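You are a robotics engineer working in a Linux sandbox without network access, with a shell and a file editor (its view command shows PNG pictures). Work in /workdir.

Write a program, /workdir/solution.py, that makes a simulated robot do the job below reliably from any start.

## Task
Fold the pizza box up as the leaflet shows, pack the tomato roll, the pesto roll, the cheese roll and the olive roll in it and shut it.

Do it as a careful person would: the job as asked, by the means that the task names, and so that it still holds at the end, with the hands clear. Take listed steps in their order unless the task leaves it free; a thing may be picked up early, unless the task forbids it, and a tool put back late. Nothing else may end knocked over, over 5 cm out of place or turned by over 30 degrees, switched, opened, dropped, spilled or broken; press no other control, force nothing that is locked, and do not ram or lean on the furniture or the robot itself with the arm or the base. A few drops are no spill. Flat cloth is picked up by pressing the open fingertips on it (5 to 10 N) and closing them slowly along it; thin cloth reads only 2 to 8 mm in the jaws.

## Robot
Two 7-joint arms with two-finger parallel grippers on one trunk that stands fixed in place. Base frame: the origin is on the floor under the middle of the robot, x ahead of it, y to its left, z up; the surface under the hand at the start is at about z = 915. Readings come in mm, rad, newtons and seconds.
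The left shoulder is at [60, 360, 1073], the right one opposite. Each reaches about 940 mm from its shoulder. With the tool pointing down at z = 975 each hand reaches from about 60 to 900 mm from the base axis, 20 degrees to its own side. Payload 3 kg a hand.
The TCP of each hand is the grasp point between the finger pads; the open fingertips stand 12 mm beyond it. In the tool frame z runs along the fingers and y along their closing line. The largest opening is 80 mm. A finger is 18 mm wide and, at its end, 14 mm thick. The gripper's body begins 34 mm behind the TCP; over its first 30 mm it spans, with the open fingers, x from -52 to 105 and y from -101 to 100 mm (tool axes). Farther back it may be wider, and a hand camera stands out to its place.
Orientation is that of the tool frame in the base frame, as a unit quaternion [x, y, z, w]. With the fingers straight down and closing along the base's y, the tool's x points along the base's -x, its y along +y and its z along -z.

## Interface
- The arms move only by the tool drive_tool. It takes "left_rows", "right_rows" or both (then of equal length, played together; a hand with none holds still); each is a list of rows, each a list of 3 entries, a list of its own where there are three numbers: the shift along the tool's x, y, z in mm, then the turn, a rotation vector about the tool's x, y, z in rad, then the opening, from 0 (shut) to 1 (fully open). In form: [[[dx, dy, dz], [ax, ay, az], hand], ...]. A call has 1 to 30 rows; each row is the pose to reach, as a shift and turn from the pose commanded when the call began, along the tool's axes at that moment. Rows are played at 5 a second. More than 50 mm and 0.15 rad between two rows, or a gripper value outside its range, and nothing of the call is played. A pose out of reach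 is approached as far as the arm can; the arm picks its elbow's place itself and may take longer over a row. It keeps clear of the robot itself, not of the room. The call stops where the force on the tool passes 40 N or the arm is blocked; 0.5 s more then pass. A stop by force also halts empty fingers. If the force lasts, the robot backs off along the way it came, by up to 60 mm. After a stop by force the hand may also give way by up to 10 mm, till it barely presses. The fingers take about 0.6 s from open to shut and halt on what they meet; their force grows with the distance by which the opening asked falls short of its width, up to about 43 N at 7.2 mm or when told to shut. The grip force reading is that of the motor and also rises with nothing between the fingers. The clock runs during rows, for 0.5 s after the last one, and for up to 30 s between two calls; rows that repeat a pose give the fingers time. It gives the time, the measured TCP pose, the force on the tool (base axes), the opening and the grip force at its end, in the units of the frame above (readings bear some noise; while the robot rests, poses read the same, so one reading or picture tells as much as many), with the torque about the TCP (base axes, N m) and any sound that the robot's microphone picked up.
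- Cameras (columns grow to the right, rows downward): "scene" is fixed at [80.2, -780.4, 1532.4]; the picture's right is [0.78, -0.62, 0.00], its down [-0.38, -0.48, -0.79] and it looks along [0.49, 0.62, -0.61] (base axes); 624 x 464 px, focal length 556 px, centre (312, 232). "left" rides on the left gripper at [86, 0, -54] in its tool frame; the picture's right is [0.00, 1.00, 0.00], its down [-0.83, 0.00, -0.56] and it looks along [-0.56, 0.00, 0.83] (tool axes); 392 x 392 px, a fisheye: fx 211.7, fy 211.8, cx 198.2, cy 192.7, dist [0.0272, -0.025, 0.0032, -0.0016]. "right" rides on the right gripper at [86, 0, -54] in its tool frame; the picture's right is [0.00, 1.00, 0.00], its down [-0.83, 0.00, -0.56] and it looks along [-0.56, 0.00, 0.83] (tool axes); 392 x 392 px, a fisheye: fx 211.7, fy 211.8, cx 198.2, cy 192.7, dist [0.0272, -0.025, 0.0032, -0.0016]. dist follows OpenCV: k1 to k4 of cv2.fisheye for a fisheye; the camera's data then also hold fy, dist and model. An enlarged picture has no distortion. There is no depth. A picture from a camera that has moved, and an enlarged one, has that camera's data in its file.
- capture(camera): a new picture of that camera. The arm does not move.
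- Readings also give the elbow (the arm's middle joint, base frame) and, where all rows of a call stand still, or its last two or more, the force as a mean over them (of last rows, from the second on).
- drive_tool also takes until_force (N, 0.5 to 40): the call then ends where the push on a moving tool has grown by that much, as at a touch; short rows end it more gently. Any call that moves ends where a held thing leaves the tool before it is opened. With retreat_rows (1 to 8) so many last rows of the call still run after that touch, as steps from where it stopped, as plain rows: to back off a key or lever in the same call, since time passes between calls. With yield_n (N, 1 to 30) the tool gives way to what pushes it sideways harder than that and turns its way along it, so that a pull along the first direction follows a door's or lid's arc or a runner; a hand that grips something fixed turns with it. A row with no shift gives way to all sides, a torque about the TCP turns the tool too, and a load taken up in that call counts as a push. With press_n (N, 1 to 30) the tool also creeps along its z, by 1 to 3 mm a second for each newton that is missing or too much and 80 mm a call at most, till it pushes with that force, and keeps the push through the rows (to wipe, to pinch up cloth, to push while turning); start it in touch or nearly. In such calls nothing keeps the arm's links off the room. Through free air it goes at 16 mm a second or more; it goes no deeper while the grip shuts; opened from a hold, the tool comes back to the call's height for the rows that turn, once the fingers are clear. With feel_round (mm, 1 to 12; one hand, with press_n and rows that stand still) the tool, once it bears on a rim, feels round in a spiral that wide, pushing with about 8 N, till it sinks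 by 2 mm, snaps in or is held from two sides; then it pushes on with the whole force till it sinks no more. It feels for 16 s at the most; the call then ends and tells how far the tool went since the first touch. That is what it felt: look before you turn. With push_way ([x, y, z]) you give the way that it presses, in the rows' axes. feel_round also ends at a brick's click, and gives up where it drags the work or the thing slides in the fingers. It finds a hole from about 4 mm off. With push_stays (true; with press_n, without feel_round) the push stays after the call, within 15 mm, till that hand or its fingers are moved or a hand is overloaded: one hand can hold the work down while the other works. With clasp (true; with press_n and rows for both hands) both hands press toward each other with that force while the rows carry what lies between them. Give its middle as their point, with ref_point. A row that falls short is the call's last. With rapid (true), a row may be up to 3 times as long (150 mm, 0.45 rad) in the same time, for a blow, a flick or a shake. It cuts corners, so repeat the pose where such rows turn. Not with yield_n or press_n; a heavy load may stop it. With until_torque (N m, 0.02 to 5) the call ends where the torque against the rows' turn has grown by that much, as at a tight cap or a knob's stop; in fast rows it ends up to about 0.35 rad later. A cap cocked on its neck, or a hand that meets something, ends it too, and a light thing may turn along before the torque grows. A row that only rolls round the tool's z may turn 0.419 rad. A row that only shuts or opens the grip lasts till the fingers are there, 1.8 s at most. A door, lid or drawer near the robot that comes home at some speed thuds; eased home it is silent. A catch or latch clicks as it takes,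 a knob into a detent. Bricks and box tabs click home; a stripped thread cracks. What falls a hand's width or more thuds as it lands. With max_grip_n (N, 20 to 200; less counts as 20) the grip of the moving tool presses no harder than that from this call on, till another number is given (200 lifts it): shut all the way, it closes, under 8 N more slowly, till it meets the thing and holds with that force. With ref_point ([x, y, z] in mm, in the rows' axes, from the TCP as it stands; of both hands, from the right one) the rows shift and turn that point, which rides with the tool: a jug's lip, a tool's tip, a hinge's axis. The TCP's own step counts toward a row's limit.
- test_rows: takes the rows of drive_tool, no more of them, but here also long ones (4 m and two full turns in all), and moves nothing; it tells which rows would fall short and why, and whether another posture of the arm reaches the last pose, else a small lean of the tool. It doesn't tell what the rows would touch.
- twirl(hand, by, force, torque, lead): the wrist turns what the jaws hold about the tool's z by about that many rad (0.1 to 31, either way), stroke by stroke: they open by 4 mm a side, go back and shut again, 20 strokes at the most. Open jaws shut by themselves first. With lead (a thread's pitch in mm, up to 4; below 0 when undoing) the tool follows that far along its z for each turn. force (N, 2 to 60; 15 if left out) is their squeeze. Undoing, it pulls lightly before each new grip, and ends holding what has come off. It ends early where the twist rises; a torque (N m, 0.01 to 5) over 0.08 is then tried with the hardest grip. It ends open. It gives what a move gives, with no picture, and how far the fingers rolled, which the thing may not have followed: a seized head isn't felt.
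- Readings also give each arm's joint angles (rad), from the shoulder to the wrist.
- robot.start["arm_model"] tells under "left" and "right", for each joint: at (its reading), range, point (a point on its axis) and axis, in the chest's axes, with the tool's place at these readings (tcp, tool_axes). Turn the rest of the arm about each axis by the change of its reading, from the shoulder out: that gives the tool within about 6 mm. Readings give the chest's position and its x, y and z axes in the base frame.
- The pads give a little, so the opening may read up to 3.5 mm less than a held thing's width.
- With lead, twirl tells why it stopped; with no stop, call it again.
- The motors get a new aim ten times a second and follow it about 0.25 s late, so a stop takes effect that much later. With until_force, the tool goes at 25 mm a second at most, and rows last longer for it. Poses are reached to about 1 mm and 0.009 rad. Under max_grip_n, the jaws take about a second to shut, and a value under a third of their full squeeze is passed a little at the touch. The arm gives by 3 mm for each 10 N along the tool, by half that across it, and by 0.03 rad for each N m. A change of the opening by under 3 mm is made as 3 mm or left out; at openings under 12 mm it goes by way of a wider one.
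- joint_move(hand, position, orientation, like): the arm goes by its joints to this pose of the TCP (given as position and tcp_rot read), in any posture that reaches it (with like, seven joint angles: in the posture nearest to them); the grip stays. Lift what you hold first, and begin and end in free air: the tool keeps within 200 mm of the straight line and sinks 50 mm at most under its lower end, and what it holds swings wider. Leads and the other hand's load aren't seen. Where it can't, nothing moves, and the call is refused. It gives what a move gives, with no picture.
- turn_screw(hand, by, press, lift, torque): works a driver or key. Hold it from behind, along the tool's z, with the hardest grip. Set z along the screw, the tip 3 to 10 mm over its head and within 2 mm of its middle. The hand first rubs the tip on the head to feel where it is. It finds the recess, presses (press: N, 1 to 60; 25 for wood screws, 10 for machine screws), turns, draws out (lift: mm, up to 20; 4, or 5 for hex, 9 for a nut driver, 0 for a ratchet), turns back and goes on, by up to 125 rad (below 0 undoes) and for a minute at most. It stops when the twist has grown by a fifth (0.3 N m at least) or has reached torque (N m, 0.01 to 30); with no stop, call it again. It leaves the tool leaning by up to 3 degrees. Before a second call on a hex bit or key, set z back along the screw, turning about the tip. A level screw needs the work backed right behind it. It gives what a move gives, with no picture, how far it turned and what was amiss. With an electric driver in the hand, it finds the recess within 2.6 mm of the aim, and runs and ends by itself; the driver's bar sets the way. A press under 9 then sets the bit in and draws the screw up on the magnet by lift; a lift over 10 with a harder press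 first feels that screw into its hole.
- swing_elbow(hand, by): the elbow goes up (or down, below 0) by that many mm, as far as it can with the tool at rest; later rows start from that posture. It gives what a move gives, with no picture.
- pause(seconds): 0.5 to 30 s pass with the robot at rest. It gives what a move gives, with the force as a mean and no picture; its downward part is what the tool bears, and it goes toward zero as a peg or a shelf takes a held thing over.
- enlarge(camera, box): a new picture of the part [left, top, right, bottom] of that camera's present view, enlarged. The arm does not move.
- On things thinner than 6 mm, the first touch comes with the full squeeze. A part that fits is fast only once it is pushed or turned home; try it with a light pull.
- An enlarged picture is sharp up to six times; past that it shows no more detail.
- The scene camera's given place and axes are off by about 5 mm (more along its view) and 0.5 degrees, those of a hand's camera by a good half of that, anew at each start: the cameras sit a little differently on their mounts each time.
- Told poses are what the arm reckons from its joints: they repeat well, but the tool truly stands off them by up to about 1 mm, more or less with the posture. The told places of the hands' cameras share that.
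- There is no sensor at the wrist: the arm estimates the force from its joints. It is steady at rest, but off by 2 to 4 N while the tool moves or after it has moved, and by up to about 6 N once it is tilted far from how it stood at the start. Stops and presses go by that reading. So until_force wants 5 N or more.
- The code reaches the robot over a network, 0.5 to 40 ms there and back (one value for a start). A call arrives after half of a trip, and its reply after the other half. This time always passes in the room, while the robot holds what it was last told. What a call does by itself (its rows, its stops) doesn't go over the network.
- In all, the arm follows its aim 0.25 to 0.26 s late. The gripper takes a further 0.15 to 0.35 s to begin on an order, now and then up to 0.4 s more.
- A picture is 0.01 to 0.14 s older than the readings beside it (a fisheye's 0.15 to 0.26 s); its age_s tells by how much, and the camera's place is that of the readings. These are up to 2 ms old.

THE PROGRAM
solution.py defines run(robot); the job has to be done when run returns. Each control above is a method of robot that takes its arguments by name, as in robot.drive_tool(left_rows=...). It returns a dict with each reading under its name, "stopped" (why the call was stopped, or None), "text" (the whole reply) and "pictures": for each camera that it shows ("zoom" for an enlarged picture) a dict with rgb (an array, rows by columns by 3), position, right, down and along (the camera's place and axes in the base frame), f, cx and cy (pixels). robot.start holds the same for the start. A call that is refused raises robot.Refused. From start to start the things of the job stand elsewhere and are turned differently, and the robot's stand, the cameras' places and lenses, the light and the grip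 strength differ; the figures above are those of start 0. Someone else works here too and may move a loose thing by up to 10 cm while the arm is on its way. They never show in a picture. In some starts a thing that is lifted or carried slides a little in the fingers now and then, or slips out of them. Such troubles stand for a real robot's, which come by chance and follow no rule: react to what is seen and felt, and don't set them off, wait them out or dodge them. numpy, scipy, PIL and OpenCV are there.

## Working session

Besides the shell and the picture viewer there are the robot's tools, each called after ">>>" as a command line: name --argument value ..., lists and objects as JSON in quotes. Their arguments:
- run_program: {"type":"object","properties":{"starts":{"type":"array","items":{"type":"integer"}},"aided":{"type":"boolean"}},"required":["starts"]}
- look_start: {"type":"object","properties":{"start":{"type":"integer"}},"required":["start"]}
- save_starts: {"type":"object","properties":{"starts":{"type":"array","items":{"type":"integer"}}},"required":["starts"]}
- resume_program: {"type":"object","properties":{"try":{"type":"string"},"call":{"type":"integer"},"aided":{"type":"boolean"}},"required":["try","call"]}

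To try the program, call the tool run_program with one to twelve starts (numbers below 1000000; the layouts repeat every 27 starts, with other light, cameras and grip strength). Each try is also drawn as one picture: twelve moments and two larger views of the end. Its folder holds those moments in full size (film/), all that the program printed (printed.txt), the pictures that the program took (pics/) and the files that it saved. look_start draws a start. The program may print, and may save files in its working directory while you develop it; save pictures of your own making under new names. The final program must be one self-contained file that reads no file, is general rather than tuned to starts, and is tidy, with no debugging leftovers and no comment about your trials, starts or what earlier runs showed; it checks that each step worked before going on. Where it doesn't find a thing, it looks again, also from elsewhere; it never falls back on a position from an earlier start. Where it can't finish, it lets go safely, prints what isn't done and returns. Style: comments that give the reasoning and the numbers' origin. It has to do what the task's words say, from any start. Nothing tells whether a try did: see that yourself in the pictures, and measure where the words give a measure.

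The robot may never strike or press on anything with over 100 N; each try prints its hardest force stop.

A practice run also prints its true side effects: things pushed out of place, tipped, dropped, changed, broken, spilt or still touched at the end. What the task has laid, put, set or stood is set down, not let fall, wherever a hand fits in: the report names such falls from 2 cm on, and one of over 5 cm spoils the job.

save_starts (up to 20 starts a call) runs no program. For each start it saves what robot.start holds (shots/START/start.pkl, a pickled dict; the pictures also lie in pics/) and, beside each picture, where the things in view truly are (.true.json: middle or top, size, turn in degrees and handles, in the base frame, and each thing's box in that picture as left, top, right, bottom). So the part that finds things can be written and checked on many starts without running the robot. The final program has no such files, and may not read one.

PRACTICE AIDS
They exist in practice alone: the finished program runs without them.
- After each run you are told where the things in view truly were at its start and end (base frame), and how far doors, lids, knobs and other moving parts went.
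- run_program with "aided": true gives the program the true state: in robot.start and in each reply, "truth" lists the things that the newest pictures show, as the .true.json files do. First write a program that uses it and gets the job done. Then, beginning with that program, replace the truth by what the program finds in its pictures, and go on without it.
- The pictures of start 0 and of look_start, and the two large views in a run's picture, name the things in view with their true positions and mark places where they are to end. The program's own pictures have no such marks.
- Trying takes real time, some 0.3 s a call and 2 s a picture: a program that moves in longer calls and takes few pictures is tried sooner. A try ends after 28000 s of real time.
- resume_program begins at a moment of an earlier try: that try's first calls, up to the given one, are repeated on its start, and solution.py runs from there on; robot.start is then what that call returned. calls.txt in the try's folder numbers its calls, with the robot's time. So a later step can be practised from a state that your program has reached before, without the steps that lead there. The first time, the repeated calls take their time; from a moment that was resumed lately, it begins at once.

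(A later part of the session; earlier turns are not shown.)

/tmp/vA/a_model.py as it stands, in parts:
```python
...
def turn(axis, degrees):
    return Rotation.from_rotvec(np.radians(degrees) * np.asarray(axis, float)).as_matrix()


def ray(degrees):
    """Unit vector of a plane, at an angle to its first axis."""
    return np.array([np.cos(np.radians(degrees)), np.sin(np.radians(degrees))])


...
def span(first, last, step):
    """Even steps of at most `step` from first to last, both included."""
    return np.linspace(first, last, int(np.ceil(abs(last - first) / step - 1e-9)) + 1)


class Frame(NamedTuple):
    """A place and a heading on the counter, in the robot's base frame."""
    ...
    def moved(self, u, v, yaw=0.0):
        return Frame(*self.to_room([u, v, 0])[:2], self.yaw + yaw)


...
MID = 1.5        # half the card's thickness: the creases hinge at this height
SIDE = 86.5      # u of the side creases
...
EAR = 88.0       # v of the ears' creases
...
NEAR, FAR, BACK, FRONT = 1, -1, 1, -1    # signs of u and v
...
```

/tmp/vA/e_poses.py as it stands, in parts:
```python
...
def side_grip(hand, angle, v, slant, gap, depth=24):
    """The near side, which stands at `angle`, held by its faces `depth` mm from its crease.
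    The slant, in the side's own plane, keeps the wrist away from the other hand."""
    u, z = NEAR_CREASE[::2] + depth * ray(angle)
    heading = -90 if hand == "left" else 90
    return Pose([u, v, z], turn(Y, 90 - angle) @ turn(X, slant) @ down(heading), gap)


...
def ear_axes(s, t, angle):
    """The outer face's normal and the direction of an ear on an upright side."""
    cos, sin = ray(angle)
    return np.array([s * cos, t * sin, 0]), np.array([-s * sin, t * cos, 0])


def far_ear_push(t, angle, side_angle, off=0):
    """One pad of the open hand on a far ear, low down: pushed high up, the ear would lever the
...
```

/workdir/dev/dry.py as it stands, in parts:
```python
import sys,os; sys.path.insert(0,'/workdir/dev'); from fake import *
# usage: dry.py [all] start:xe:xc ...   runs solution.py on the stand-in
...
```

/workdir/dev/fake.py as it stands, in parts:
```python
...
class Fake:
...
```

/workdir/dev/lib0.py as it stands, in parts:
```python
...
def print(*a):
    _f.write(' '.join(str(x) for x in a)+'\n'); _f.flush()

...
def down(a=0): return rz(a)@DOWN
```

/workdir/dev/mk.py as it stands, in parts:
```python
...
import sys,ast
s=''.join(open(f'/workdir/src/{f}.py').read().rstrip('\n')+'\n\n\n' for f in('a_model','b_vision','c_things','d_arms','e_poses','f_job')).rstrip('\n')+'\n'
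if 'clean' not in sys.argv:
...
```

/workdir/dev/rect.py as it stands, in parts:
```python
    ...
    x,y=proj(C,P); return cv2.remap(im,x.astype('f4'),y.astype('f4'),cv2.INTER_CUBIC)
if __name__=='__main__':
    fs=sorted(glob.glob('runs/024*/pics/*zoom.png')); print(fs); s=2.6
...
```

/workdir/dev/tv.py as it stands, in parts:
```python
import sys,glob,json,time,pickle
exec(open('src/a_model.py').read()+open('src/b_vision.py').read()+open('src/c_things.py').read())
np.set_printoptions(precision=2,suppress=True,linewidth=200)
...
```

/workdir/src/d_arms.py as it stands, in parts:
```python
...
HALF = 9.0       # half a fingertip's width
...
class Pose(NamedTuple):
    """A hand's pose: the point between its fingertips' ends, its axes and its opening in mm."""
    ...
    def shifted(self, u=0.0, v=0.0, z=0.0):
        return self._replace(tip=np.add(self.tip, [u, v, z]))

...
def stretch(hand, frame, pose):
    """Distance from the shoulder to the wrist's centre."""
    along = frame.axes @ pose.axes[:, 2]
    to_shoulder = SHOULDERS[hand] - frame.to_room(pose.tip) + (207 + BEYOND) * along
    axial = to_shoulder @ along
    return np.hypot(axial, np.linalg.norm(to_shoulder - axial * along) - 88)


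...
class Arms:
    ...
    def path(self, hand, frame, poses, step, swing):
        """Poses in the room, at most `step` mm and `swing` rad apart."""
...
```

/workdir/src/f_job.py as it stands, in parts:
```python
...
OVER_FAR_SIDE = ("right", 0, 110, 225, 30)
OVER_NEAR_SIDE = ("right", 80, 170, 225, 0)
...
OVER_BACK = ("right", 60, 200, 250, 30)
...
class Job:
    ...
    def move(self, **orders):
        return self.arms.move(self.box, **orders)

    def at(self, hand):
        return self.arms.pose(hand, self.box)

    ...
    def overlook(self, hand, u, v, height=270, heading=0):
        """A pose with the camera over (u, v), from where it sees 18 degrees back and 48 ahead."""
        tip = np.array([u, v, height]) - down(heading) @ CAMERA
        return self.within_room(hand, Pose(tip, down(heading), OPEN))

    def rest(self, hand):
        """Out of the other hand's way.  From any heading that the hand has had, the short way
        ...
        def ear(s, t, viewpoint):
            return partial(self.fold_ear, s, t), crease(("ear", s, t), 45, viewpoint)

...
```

```bash
cd /workdir; for d in runs/077* runs/080* runs/082*; do echo -n "${d#runs/} "; grep -h 'room' $d/log.txt | tr -d '\n'; sed -n '/== fold up the near side/,/== fold in the near back/p' $d/log.txt | grep '  at' ; done; sed -n '/== fold up the far side/,/== start the front/p' runs/080_start35/log.txt | cut -c1-200
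```

```text
077_start12   room -23.0 -691.0 counter [ 526.4 -287.7  179.5]  at [ 620.6 -283.8  179. ] depth 94.0
077_start13   room 61.0 -639.0 counter [ 574.6 -222.7  179.5]  at [ 656.8 -221.4  178.5] depth 82.0
077_start5   room 99.0 -697.0 counter [ 533.8 -188.   180. ]  at [ 626.5 -185.1  179.7] depth 93.0
077_start9   room -35.0 -735.0 counter [ 536.8 -257.2  180. ]  at [ 620.1 -250.5  180.3] depth 83.0
080_start27   room 13.0 -643.0 counter [ 437.5 -219.5  180. ]  at [ 519.  -216.6  180.1] depth 81.0
080_start28   room 76.0 -643.0 counter [ 585.3 -239.4  180. ]  at [ 678.  -240.6  179.7] depth 93.0
080_start33   room 82.0 -682.0 counter [ 286.4 -219.5  179.5]  at [ 531.3 -219.6  178.9] depth 245.0
080_start35   room -78.0 -738.0 counter [ 588.2 -335.2  179.5]  at [ 664.1 -309.1  179. ] depth 76.0
080_start36   room -38.0 -738.0 counter [ 533.7 -260.4  180. ]  at [ 626.1 -253.4  179.5] depth 92.0
080_start37   room 73.0 -591.0 counter [ 475.6 -207.4  180. ]  at [ 567.4 -202.7  179.5] depth 92.0
080_start38   room 146.0 -593.0 counter [ 436.2 -180.   180. ]  at [ 521.5 -177.   181.7] depth 85.0
080_start39   room -24.0 -688.0 counter [ 525.2 -289.4  180. ]  at [ 618.2 -284.2  179.8] depth 93.0
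082_start14   room 185.0 -543.0 counter [ 528.9 -149.1  180. ]  at [ 610.8 -140.3  178.9] depth 82.0
082_start15   room 243.0 -537.0 counter [534.9  -5.  180. ]  at [628.1 -26.3 179.5] depth 93.0
082_start16   room 83.0 -644.0 counter [ 540.  -222.6  179.5]  at [ 623.3 -218.6  178.3] depth 83.0
082_start29   room 77.0 -591.0 counter [ 584.6 -189.   179.5]  at [ 670.9 -189.1  177.9] depth 86.0
082_start30   room 27.0 -700.0 counter [ 386.9 -218.6  180. ]  at [ 530.6 -218.1  179.7] depth 144.0
082_start31   room 137.0 -583.0 counter [ 437.7 -107.5  179.5]  at [ 523.8 -106.5  179.7] depth 86.0
082_start34   room 124.0 -544.0 counter [533.8 -87.4 180. ]  at [625.4 -90.2 179.8] depth 92.0
082_start40   room 61.0 -643.0 counter [ 573.8 -223.6  180. ]  at [ 656.6 -223.   179.5] depth 83.0
== fold up the far side call 77 t 136
  at [ 669.5 -333.1  180.7] depth 81.0
    m78 fold_far_side:1185 t141 R [-152.4  -15.4   82.4] e [ 0.4 -0.4 -0.1] F [-1.1  0.7  0.8] w 0.0 g 25.1  
    m79 fold_far_side:1186 t142 R [-152.2  -15.3    1.8] e [ 0.6 -0.3 -0.7] F [-1.3 -2.7 -0.2] w 0.0 g 25.8  
    m81 fold_far_side:1187 t152 R [-66.7 -15.5  26. ] e [-0.2 -0.5  3.1] F [-5.7 -1.6  3.3] w 0.0 g 26.1  
    m82 fold_far_side:1189 t156 R [-59.4  59.3 160.2] e [ 0.6 -0.7  0.2] F [ 0.1 -1.6 -1.6] w 79.8 g 0.0  
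    m83 look:923 t159 R [-73.9  66.5 159.1] e [ 0.5 -0.5  0.1] F [-0.5 -0.7 -1.8] w 79.8 g 0.0  
  #84 fit ok [ 669.5 -333.3  180.8] share 0.97 doubt 0.5 side-:82/77.1 true-est u 3.6 v 1.6 yaw 0.2 tilt 0 | Fbe=-1 Ffe=-1 Fside=77 Nside=11
== fold in the far front ear call 84 t 159
    m85 fold_ear:1205 t162 R [ -65.3 -124.7   14. ] e [ 0.3 -0.7 -0.3] F [-0.2 -1.6 -0.5] w 79.8 g 0.0  
    m87 fold_ear:1206 t170 R [-55.4 -32.3  14.7] e [ 0.5 -0.7 -0.3] F [ 1.4 -2.  -1.7] w 80.1 g 0.4  
    m88 fold_ear:1208 t172 R [-36.5 -77.   96. ] e [ 0.5  0.2 -0.2] F [-2.6 -1.6 -0.9] w 79.8 g 0.1  
    m89 look:923 t176 R [-73.9  66.2 158.9] e [ 0.5 -0.8 -0.1] F [-2.3  0.7  0.5] w 79.8 g 0.0  
  #90 fit ok [ 671.7 -333.2  180.3] share 0.88 doubt 0.5 ear--:60/70.2 true-est u 4.7 v 1.8 yaw 0.7 tilt 0 | Fbe=-1 Ffe=70 Fside=74 Nside=11
== fold in the far back ear call 90 t 176
    m91 fold_ear:1205 t180 R [-65.3 124.1  13.9] e [ 0.4  0.1 -0.4] F [-1.  -2.5  0. ] w 79.8 g 0.1  
    m93 fold_ear:1206 t187 R [-55.3  31.2  14.8] e [ 0.6 -0.4 -0.2] F [ 0.1  0.2 -1.5] w 80.1 g 0.7  
    m94 fold_ear:1208 t189 R [-36.2  77.   96.3] e [ 0.8 -0.2  0.1] F [-1.3 -1.3  0. ] w 79.8 g 0.0  
    m95 look:923 t191 R [-73.5  66.8 158.9] e [ 1.  -0.2 -0.1] F [-1.1  1.   0.6] w 79.8 g 0.1  
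  #96 fit ok [ 672.1 -332.3  180.3] share 0.79 doubt 0.5 ear-+:66/71.3 true-est u 5.1 v 1.7 yaw 0.7 tilt 0 | Fbe=71 Ffe=70 Fside=73 Nside=11
== fold up the near side call 96 t 191
    m97 fold_near_side:1222 t192 R [-55.6 258.9 164.5] e [ 0.4 -1.1  0.5] F [-1.3 -1.6 -0.4] w 79.8 g 0.2  
    m98 set_near_side:1215 t195 L [ 99.5 -63.1  28.6] e [-0.2  0.2  0.5] F [ 0.5 -0.2  1.6] w 2.7 g 36.7  
    m99 slide:1158 t196 L [100.  -63.1  29. ] e [0.3 0.2 0.9] F [-0.4  0.7  2.6] w 2.7 g 37.1  
    m100 look:923 t197 R [-55.3 259.4 163.6] e [ 0.7 -0.6 -0.4] F [-1.3 -2.7 -1. ] w 79.8 g 0.0  
  #101 fit ok [ 664.1 -309.1  179. ] share 0.81 doubt 0.6 true-est u 8.1 v -0.0 yaw 1.0 tilt 2 | Ffe=70 Fwing=14 Nside=64
  at [ 664.1 -309.1  179. ] depth 76.0
    m102 set_near_side:1215 t201 L [ 88.1 -64.6  34.7] e [ 0.4 -0.3  0.3] F [-0.6 -0.2  0.4] w 2.7 g 36.9  
    m103 set_near_side:1215 t202 L [ 98.7 -65.5  32. ] e [-0.1 -1.2 -0. ] F [-1.1  1.3  0.4] w 2.7 g 37.2  
    m104 look:923 t203 R [ -5.6 169.7 159. ] e [ 0.4 -0.3  0. ] F [-1.5 -1.3 -0.3] w 79.8 g 0.0  
  #105 fit ok [ 660.  -310.9  178.6] share 0.93 doubt 0.5 true-est u 4.0 v 0.2 yaw 1.4 tilt 2 | back=1 Fbe=71 Ffe=70 Nside=78
== fold in the near back ear call 105 t 203
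    m106 fold_ear:1205 t206 R [118.6 125.2  12.1] e [ 0.3 -0.8  0.1] F [-2.5 -0.7 -1.1] w 0.0 g 28.7  
    m108 fold_ear:1206 t213 R [51.4 78.7 19.3] e [ 0.6 -0.3  0.3] F [-2.2  0.3  0.2] w 0.0 g 28.8  
    m109 fold_ear:1208 t216 R [ 67.  118.   98.5] e [ 0.4 -0.4  0.8] F [-2.2 -2.1 -0.9] w 0.0 g 28.4  
    m110 look:923 t218 R [ -5.9 169.9 159. ] e [ 0.1 -0.1  0. ] F [-0.7 -0.7  1.6] w 80.1 g 0.0  
  #111 fit ok [ 661.1 -310.4  178.9] share 0.79 doubt 0.4 ear++:72/71.4 true-est u 4.2 v -0.4 yaw 1.1 tilt 2 | Fbe=71 Ffe=70 Nbe=71 Nside=77
== fold in the near front ear call 111 t 218
    m112 let_go:1074 t220 L [ 96.4 -66.   32.4] e [ 0.4 -0.5  0.4] F [ 0.4 -0.3  0.4] w 55.8 g 0.0  
    m113 let_go:1075 t221 L [106.  -88.2  86. ] e [ 0.1 -0.3 -0.8] F [-1.  1.  1.] w 55.8 g 0.1  
    m114 look:923 t224 L [  45.3 -185.2  163.3] e [ 0.7 -0.6 -0.7] F [-1.5 -0.1  0. ] w 79.8 g 0.1  
  #115 fit ok [ 663.1 -309.6  178. ] share 0.88 doubt 0.5 side+:51/ true-est u 0.1 v 1.4 yaw -0.0 tilt 0 | Fbe=71 Ffe=70 Fwing=14 Nbe=71
    m116 hold_near_side:1123 t228 R [101.   82.7  79.3] e [ 0.9 -0.6  0.6] F [-1.  -2.4  0. ] w 66.0 g 0.0  
    m117 hold_near_side:1124 t229 R [91.6 57.4 20.3] e [ 0.9 -0.6  0.1] F [-1.8 -1.7  0.4] w 66.0 g 0.0  
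    m118 hold_near_side:1125 t232 R [91.1 57.4 20.7] e [ 0.5 -0.6  0.6] F [-2.2 -1.2  1.6] w 14.7 g 3.0  
    m119 grasp:1060 t238 R [90.2 57.6 24.5] e [-0.5 -0.4  4.4] F [-3.  -3.4  8.1] w 7.5 g 7.2  
    m120 grasp:1064 t239 R [90.3 57.5 23.7] e [-0.4 -0.5  3.6] F [-1.2 -2.7 -1.7] w 17.7 g 0.0  
    m121 grasp:1060 t241 R [88.7 58.2 29.4] e [-2.   0.2  9.3] F [-3.6 -2.8 10.3] w 2.7 g 36.7  
    m122 hold_near_side:1127 t242 R [91.  58.  29.6] e [0.4 0.  1.5] F [-4.1 -2.   3.3] w 2.7 g 37.4  
    m123 look:923 t243 L [  45.6 -183.3  163.7] e [-0.1 -0.  -0.3] F [ 0.  -0.4  0.5] w 79.8 g 0.1  
  #124 fit ok [ 663.4 -310.6  177.3] share 0.73 doubt 0.4 true-est u -0.7 v 1.4 yaw 0.7 tilt 0 | Fbe=71 Nbe=71 Nside=79
    m125 fold_ear:1205 t246 L [ 119.4 -125.8   12. ] e [1.1 0.2 0. ] F [-0.3 -0.   2. ] w 0.0 g 19.2  
    m127 fold_ear:1206 t253 L [ 51.4 -79.4  18.5] e [ 0.6 -0.4 -0.5] F [-0.2 -0.8  0.5] w 0.0 g 18.8  
    m128 fold_ear:1208 t256 L [  67.2 -119.3   97.7] e [ 0.5 -0.9 -0.1] F [-0.3  0.8  0.4] w 0.0 g 18.9  
    m129 look:923 t257 L [  54.7 -189.   164.6] e [ 0.3 -0.5  0.6] F [-0.2  0.1  1.6] w 80.1 g 0.0  
  #130 fit ok [ 666.2 -310.4  178.1] share 0.70 doubt 0.4 ear+-:66/67.9 true-est u 2.1 v 2.7 yaw -0.1 tilt 0 | Fbe=71 Fside=73 Nbe=71 Nfe=68 Nside=80
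== start the front wall call 130 t 257
```

```bash
cd /workdir; ls shots | tr '\n' ' '; cat > dev/x7.py <<'EOF'
# gap between the arms while the right hand folds the far ears and the left holds the raised near side
import sys; sys.path.insert(0,'/workdir/dev'); from fake import *
src=''.join(open(f'/workdir/src/{f}.py').read().rstrip('\n')+'\n\n\n' for f in('a_model','b_vision','c_things','d_arms','e_poses','f_job'))
exec(src)
from multiprocessing import Pool
def one(a):
    x,y,H,slant,gv=a
    f=Fake(0,(x,y,180),x-76); j=Job(f); j.box=Frame(x,y,180); j.counter=Frame(x-76,y,180); out=[]
    j.rest('left'); j.rest('right')
    j.move(left=[Pose([180,-200,200],side_grip('left',45,0,slant,0).axes,28),side_grip('left',10,gv,slant,0)])
    j.move(left=[side_grip('left',a,gv,slant,0) for a in [*span(10,100,15),*span(100,H,15)]]); el=f.res[1]['left']
    j.move(right=[j.overlook(*OVER_FAR_SIDE)]); out.append(f.res[0][0])
    for t in FRONT,BACK:
        g=[]
        P=[far_ear_push(t,0,80,16).shifted(z=90),far_ear_push(t,0,80,16)]+[far_ear_push(t,a,80) for a in [*span(0,127.5,16),90,55]]+[far_ear_push(t,55,80).shifted(z=80),j.overlook(*OVER_FAR_SIDE)]
        for p in P: j.move(right=[p],step=45,swing=.145); g.append(f.res[0])
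        out.append(min(g)[0])
        if t==FRONT: w=min(g)[1:],g.index(min(g))
    return f'{out[1]:4.0f}{"!" if el>1 else " "}'+(f'L{w[0][0]}R{w[0][1]}@{w[1]:<2}' if V else '')+(f'({out[0]:.0f},{out[2]:.0f})' if min(out[0],out[2])<min(30,out[1]) else '')
V=1
if __name__=='__main__':
  Hs=(12,25,35,45,57,80)
  for x,y in[(361,-220),(461,-220),(461,-50),(511,-220),(511,-105),(561,-205),(611,-290),(611,-20),(661,-333),(661,-190)]:
    slant=float(np.clip((-20-y)/14,6,24))
    print(x,y,*Pool(2).map(one,[(x,y,H,slant,-65) for H in Hs]),flush=True)
EOF
OMP_NUM_THREADS=1 python3 dev/x7.py
```

```text
0 1 10 11 12 13 2 3 4 5 6 7 8 9 361 -220   39 L5R2@14   64 L8R8@4    37 L5R5@12   -4 L5R5@12  -45 L5R5@5   -43 L6R5@12
461 -220   71 L5R2@0    64 L8R8@4    31 L5R5@12  -11 L5R5@5   -39 L5R5@5   -42 L6R5@6 
461 -50   89 L8R8@4    66 L8R5@7    35 L5R5@12   -3 L5R5@12  -31 L5R5@4   -46 L6R5@6 
511 -220   87 L8R8@4    64 L8R8@4    27 L5R5@12  -13 L5R5@5   -30 L5R5@4   -42 L6R5@5 
511 -105   89 L8R8@4    66 L8R8@4    28 L5R5@12  -11 L5R5@12  -31 L5R5@5   -48 L6R5@5 
561 -205   87 L8R8@4    65 L8R8@4    22 L5R5@12  -14 L5R5@5   -16 L5R5@4   -48 L6R5@5 
611 -290   85 L8R8@3    58 L5R5@12   19 L5R5@12   18 L5R5@5    -1 L8R8@3   -45 L6R5@5 
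611 -20   89 L8R8@4    66 L8R5@7    46 L8R5@7    26 L8R8@4     0 L8R8@4   -50 L6R5@5 
661 -333   84 L8R8@3    52 L5R5@12   42 L8R8@3    22 L8R8@3    -2 L8R8@3   -45 L6R5@5 
661 -190   71 L5R3@1    45 L5R5@12    2 L5R5@12   -6 L5R5@4    -1 L8R8@4   -58 L6R5@5 
```

```bash
cd /workdir
cat > dev/x8.py <<'EOF'
exec(open('/workdir/dev/x7.py').read().split('def one')[0])
def one(a):
    x,y,H=a; slant=float(np.clip((-20-y)/14,6,24))
    f=Fake(0,(x,y,180),x-76); j=Job(f); j.box=Frame(x,y,180); j.counter=Frame(x-76,y,180); out=[]
    j.rest('left'); j.rest('right')
    j.move(left=[Pose([180,-200,200],side_grip('left',45,0,slant,0).axes,28)])
    if H: j.move(left=[side_grip('left',a,-65,slant,0) for a in [*span(10,100,15),*span(100,H,15)]]); t=BACK
    else: j.move(left=[side_grip('left',0,-170,24,0,-24)]); t=FRONT
    el=f.res[1]['left']; st=stretch('left',j.box,j.at('left'))
    for vp in OVER_FAR_SIDE,OVER_NEAR_SIDE,OVER_BACK: j.move(right=[j.overlook(*vp)]); out.append(round(f.gap()[0]))
    g=[]
    P=[far_ear_push(t,0,80,16).shifted(z=90),far_ear_push(t,0,80,16)]+[far_ear_push(t,a,80) for a in [*span(0,127.5,16),90,55]]+[far_ear_push(t,55,80).shifted(z=80)]
    for p in P: j.move(right=[p],step=45,swing=.145); g.append(f.res[0])
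    return f'| {min(g)[0]:4.0f}{"!" if el>1 else " "}L{min(g)[1]}R{min(g)[2]}@{g.index(min(g)):<2} {out} st {st:.0f}'
for x,y in[(335,-220),(435,-220),(435,-50),(531,-220),(511,-105),(561,-205),(611,-290),(611,-20),(661,-333),(661,-190)]:
    print(x,y,*Pool(2).map(one,[(x,y,H) for H in (0,57,66,80)]),flush=True)
EOF
OMP_NUM_THREADS=1 python3 dev/x8.py
```

```text
335 -220 |   83 L8R8@2  [161, 162, 161] st 279 |   36 L5R5@10 [58, 44, 46] st 382 |   43 L8R5@10 [74, 58, 61] st 388 |   10 L7R5@9  [99, 89, 92] st 403
435 -220 |   83 L8R8@2  [175, 172, 173] st 310 |   42 L8R5@10 [119, 125, 128] st 408 |   39 L8R5@10 [109, 145, 146] st 419 |   11 L7R5@9  [99, 128, 119] st 442
435 -50 |   83!L8R8@2  [247, 303, 303] st 189 |   52 L8R5@10 [115, 158, 157] st 276 |   41 L7R5@9  [102, 147, 135] st 293 |   11!L7R5@10 [90, 116, 108] st 326
531 -220 |   83 L8R8@2  [217, 214, 215] st 364 |   41 L8R5@10 [122, 169, 168] st 450 |   38 L8R5@10 [109, 159, 146] st 464 |   12 L7R5@9  [99, 128, 119] st 493
511 -105 |   83 L8R8@2  [247, 303, 303] st 276 |   42 L8R5@10 [115, 159, 157] st 362 |   40 L8R5@10 [102, 147, 135] st 380 |    7 L6R5@10 [84, 116, 108] st 415
561 -205 |   82 L8R8@2  [246, 243, 244] st 375 |   40 L8R5@10 [121, 168, 166] st 456 |   37 L8R5@10 [108, 157, 145] st 472 |   12 L7R5@9  [97, 126, 118] st 503
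611 -290 |   83 L8R8@2  [223, 218, 218] st 467 |   42 L8R5@10 [126, 176, 175] st 542 |   38 L8R5@10 [114, 167, 154] st 556 |   18 L7R5@9  [105, 137, 128] st 585
611 -20 |   53!L8R5@4  [219, 272, 274] st 320 |   45 L8R5@10 [115, 158, 157] st 366 |   41 L7R5@9  [102, 147, 135] st 388 |   10!L6R5@10 [87, 116, 108] st 432
661 -333 |   83 L8R8@2  [244, 237, 236] st 531 |   45 L8R5@10 [129, 179, 180] st 601 |   40 L8R5@10 [117, 172, 160] st 615 |   22 L7R5@9  [109, 143, 134] st 643
661 -190 |   83 L8R8@2  [247, 303, 303] st 443 |   39 L8R5@10 [120, 166, 165] st 508 |   35 L8R5@10 [107, 156, 143] st 527 |   12 L7R5@10 [96, 124, 116] st 563
```

```bash
cd /workdir; cat > dev/x9.py <<'EOF'
exec(open('/workdir/dev/x7.py').read().split('def one')[0])
def fep(t,angle,side_angle,off=0,gap=34,ln=12,cap=90):
    height, heading = 8 + 7 * ray(min(angle, 90))[1], min(angle, cap)
    normal, along = ear_axes(FAR, t, angle)
    root = np.array([-SIDE - height / np.tan(np.radians(side_angle)), t * EAR, height])
    pad = root + 36 * along + (MID + HALF * ray(angle - heading)[1] + off) * normal
    closing = ear_axes(FAR, t, heading)[0]
    lean = turn(np.cross(Z, closing), ln * (1 - heading / 90))
    return Pose(pad - gap / 2 * lean @ closing, lean @ down(90 - t * heading), gap)
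def one(a):
    x,y,H,yaw,gv=a; slant=24
    f=Fake(0,(x,y,180),x-76); j=Job(f); j.box=Frame(x,y,180); j.counter=Frame(x-76,y,180); out=[]
    j.rest('left'); j.rest('right')
    j.move(left=[Pose([180,-200,200],side_grip('left',45,0,slant,0).axes,28)])
    j.move(left=[side_grip('left',a,gv,slant,0) for a in [*span(10,100,15),*span(100,H,15)]]); t=FRONT
    j.box=j.box.moved(0,0,yaw); j.move(left=[side_grip('left',H,gv,slant,0)],step=20,swing=.05)
    el=f.res[1]['left']; g=[]; er=0
    P=[fep(t,0,80,8).shifted(z=70),fep(t,0,80,8)]+[fep(t,a,80) for a in [*span(0,127.5,16),90,55]]+[fep(t,55,80).shifted(z=55)]
    for p in P: j.move(right=[p],step=45,swing=.145); g.append(f.res[0]); er=max(er,f.res[1]['right'])
    return f'| {min(g)[0]:4.0f}{"l" if el>1 else " "}{"r" if er>1 else " "}L{min(g)[1]}R{min(g)[2]}@{g.index(min(g)):<2}'
for x,y in[(361,-220),(445,-220),(461,-130),(531,-220),(561,-205),(611,-290),(611,-120),(661,-333),(661,-190)]:
    print(x,y,*Pool(2).map(one,[(x,y,55,yaw,-72) for yaw in (0,-10,-20,-30,-40)]),flush=True)
EOF
OMP_NUM_THREADS=1 python3 dev/x9.py
```

```text
361 -220 |  -34  L5R5@13 |  -29  L5R5@13 |  -12  L5R5@13 |  -10  L5R5@13 |    4  L5R5@5 
445 -220 |  -20  L5R5@5  |   26  L8R5@7  |   26  L8R8@4  |   26  L8R8@4  |   26  L8R8@4 
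461 -130 |  -29  L5R5@13 |   -6  L5R5@6  |  -16  L5R5@13 |    3  L5R5@5  |   26  L8R8@4 
531 -220 |   26  L8R8@4  |   25  L8R5@7  |   26  L8R8@4  |   26  L8R8@4  |   26  L8R8@4 
561 -205 |   26  L8R8@4  |   25  L8R5@7  |   26  L8R8@4  |   26  L8R8@4  |   26  L8R8@4 
611 -290 |   26  L8R8@4  |   26  L8R8@4  |   25  L8R5@7  |   26  L8R8@4  |   26  L8R8@4 
611 -120 |   25  L8R5@7  |   26  L8R8@4  |   26  L8R8@4  |   26  L8R8@4  |   26  L8R8@4 
661 -333 |   26  L8R8@4  |   26  L8R8@4  |   25  L8R5@7  |   26  L8R8@4  |   26  L8R8@4 
661 -190 |   26  L8R8@4  |   25 rL8R5@7  |   26 rL8R8@4  |   26 rL8R8@4  |   26 rL8R8@4 
```

```bash
cd /workdir; ls; wc -l src/*.py
```

```text
bak
dev
geo.py
pics
runs
shots
solution.py
src
start0
  152 src/a_model.py
  248 src/b_vision.py
   60 src/c_things.py
  156 src/d_arms.py
  220 src/e_poses.py
  859 src/f_job.py
 1695 total
```

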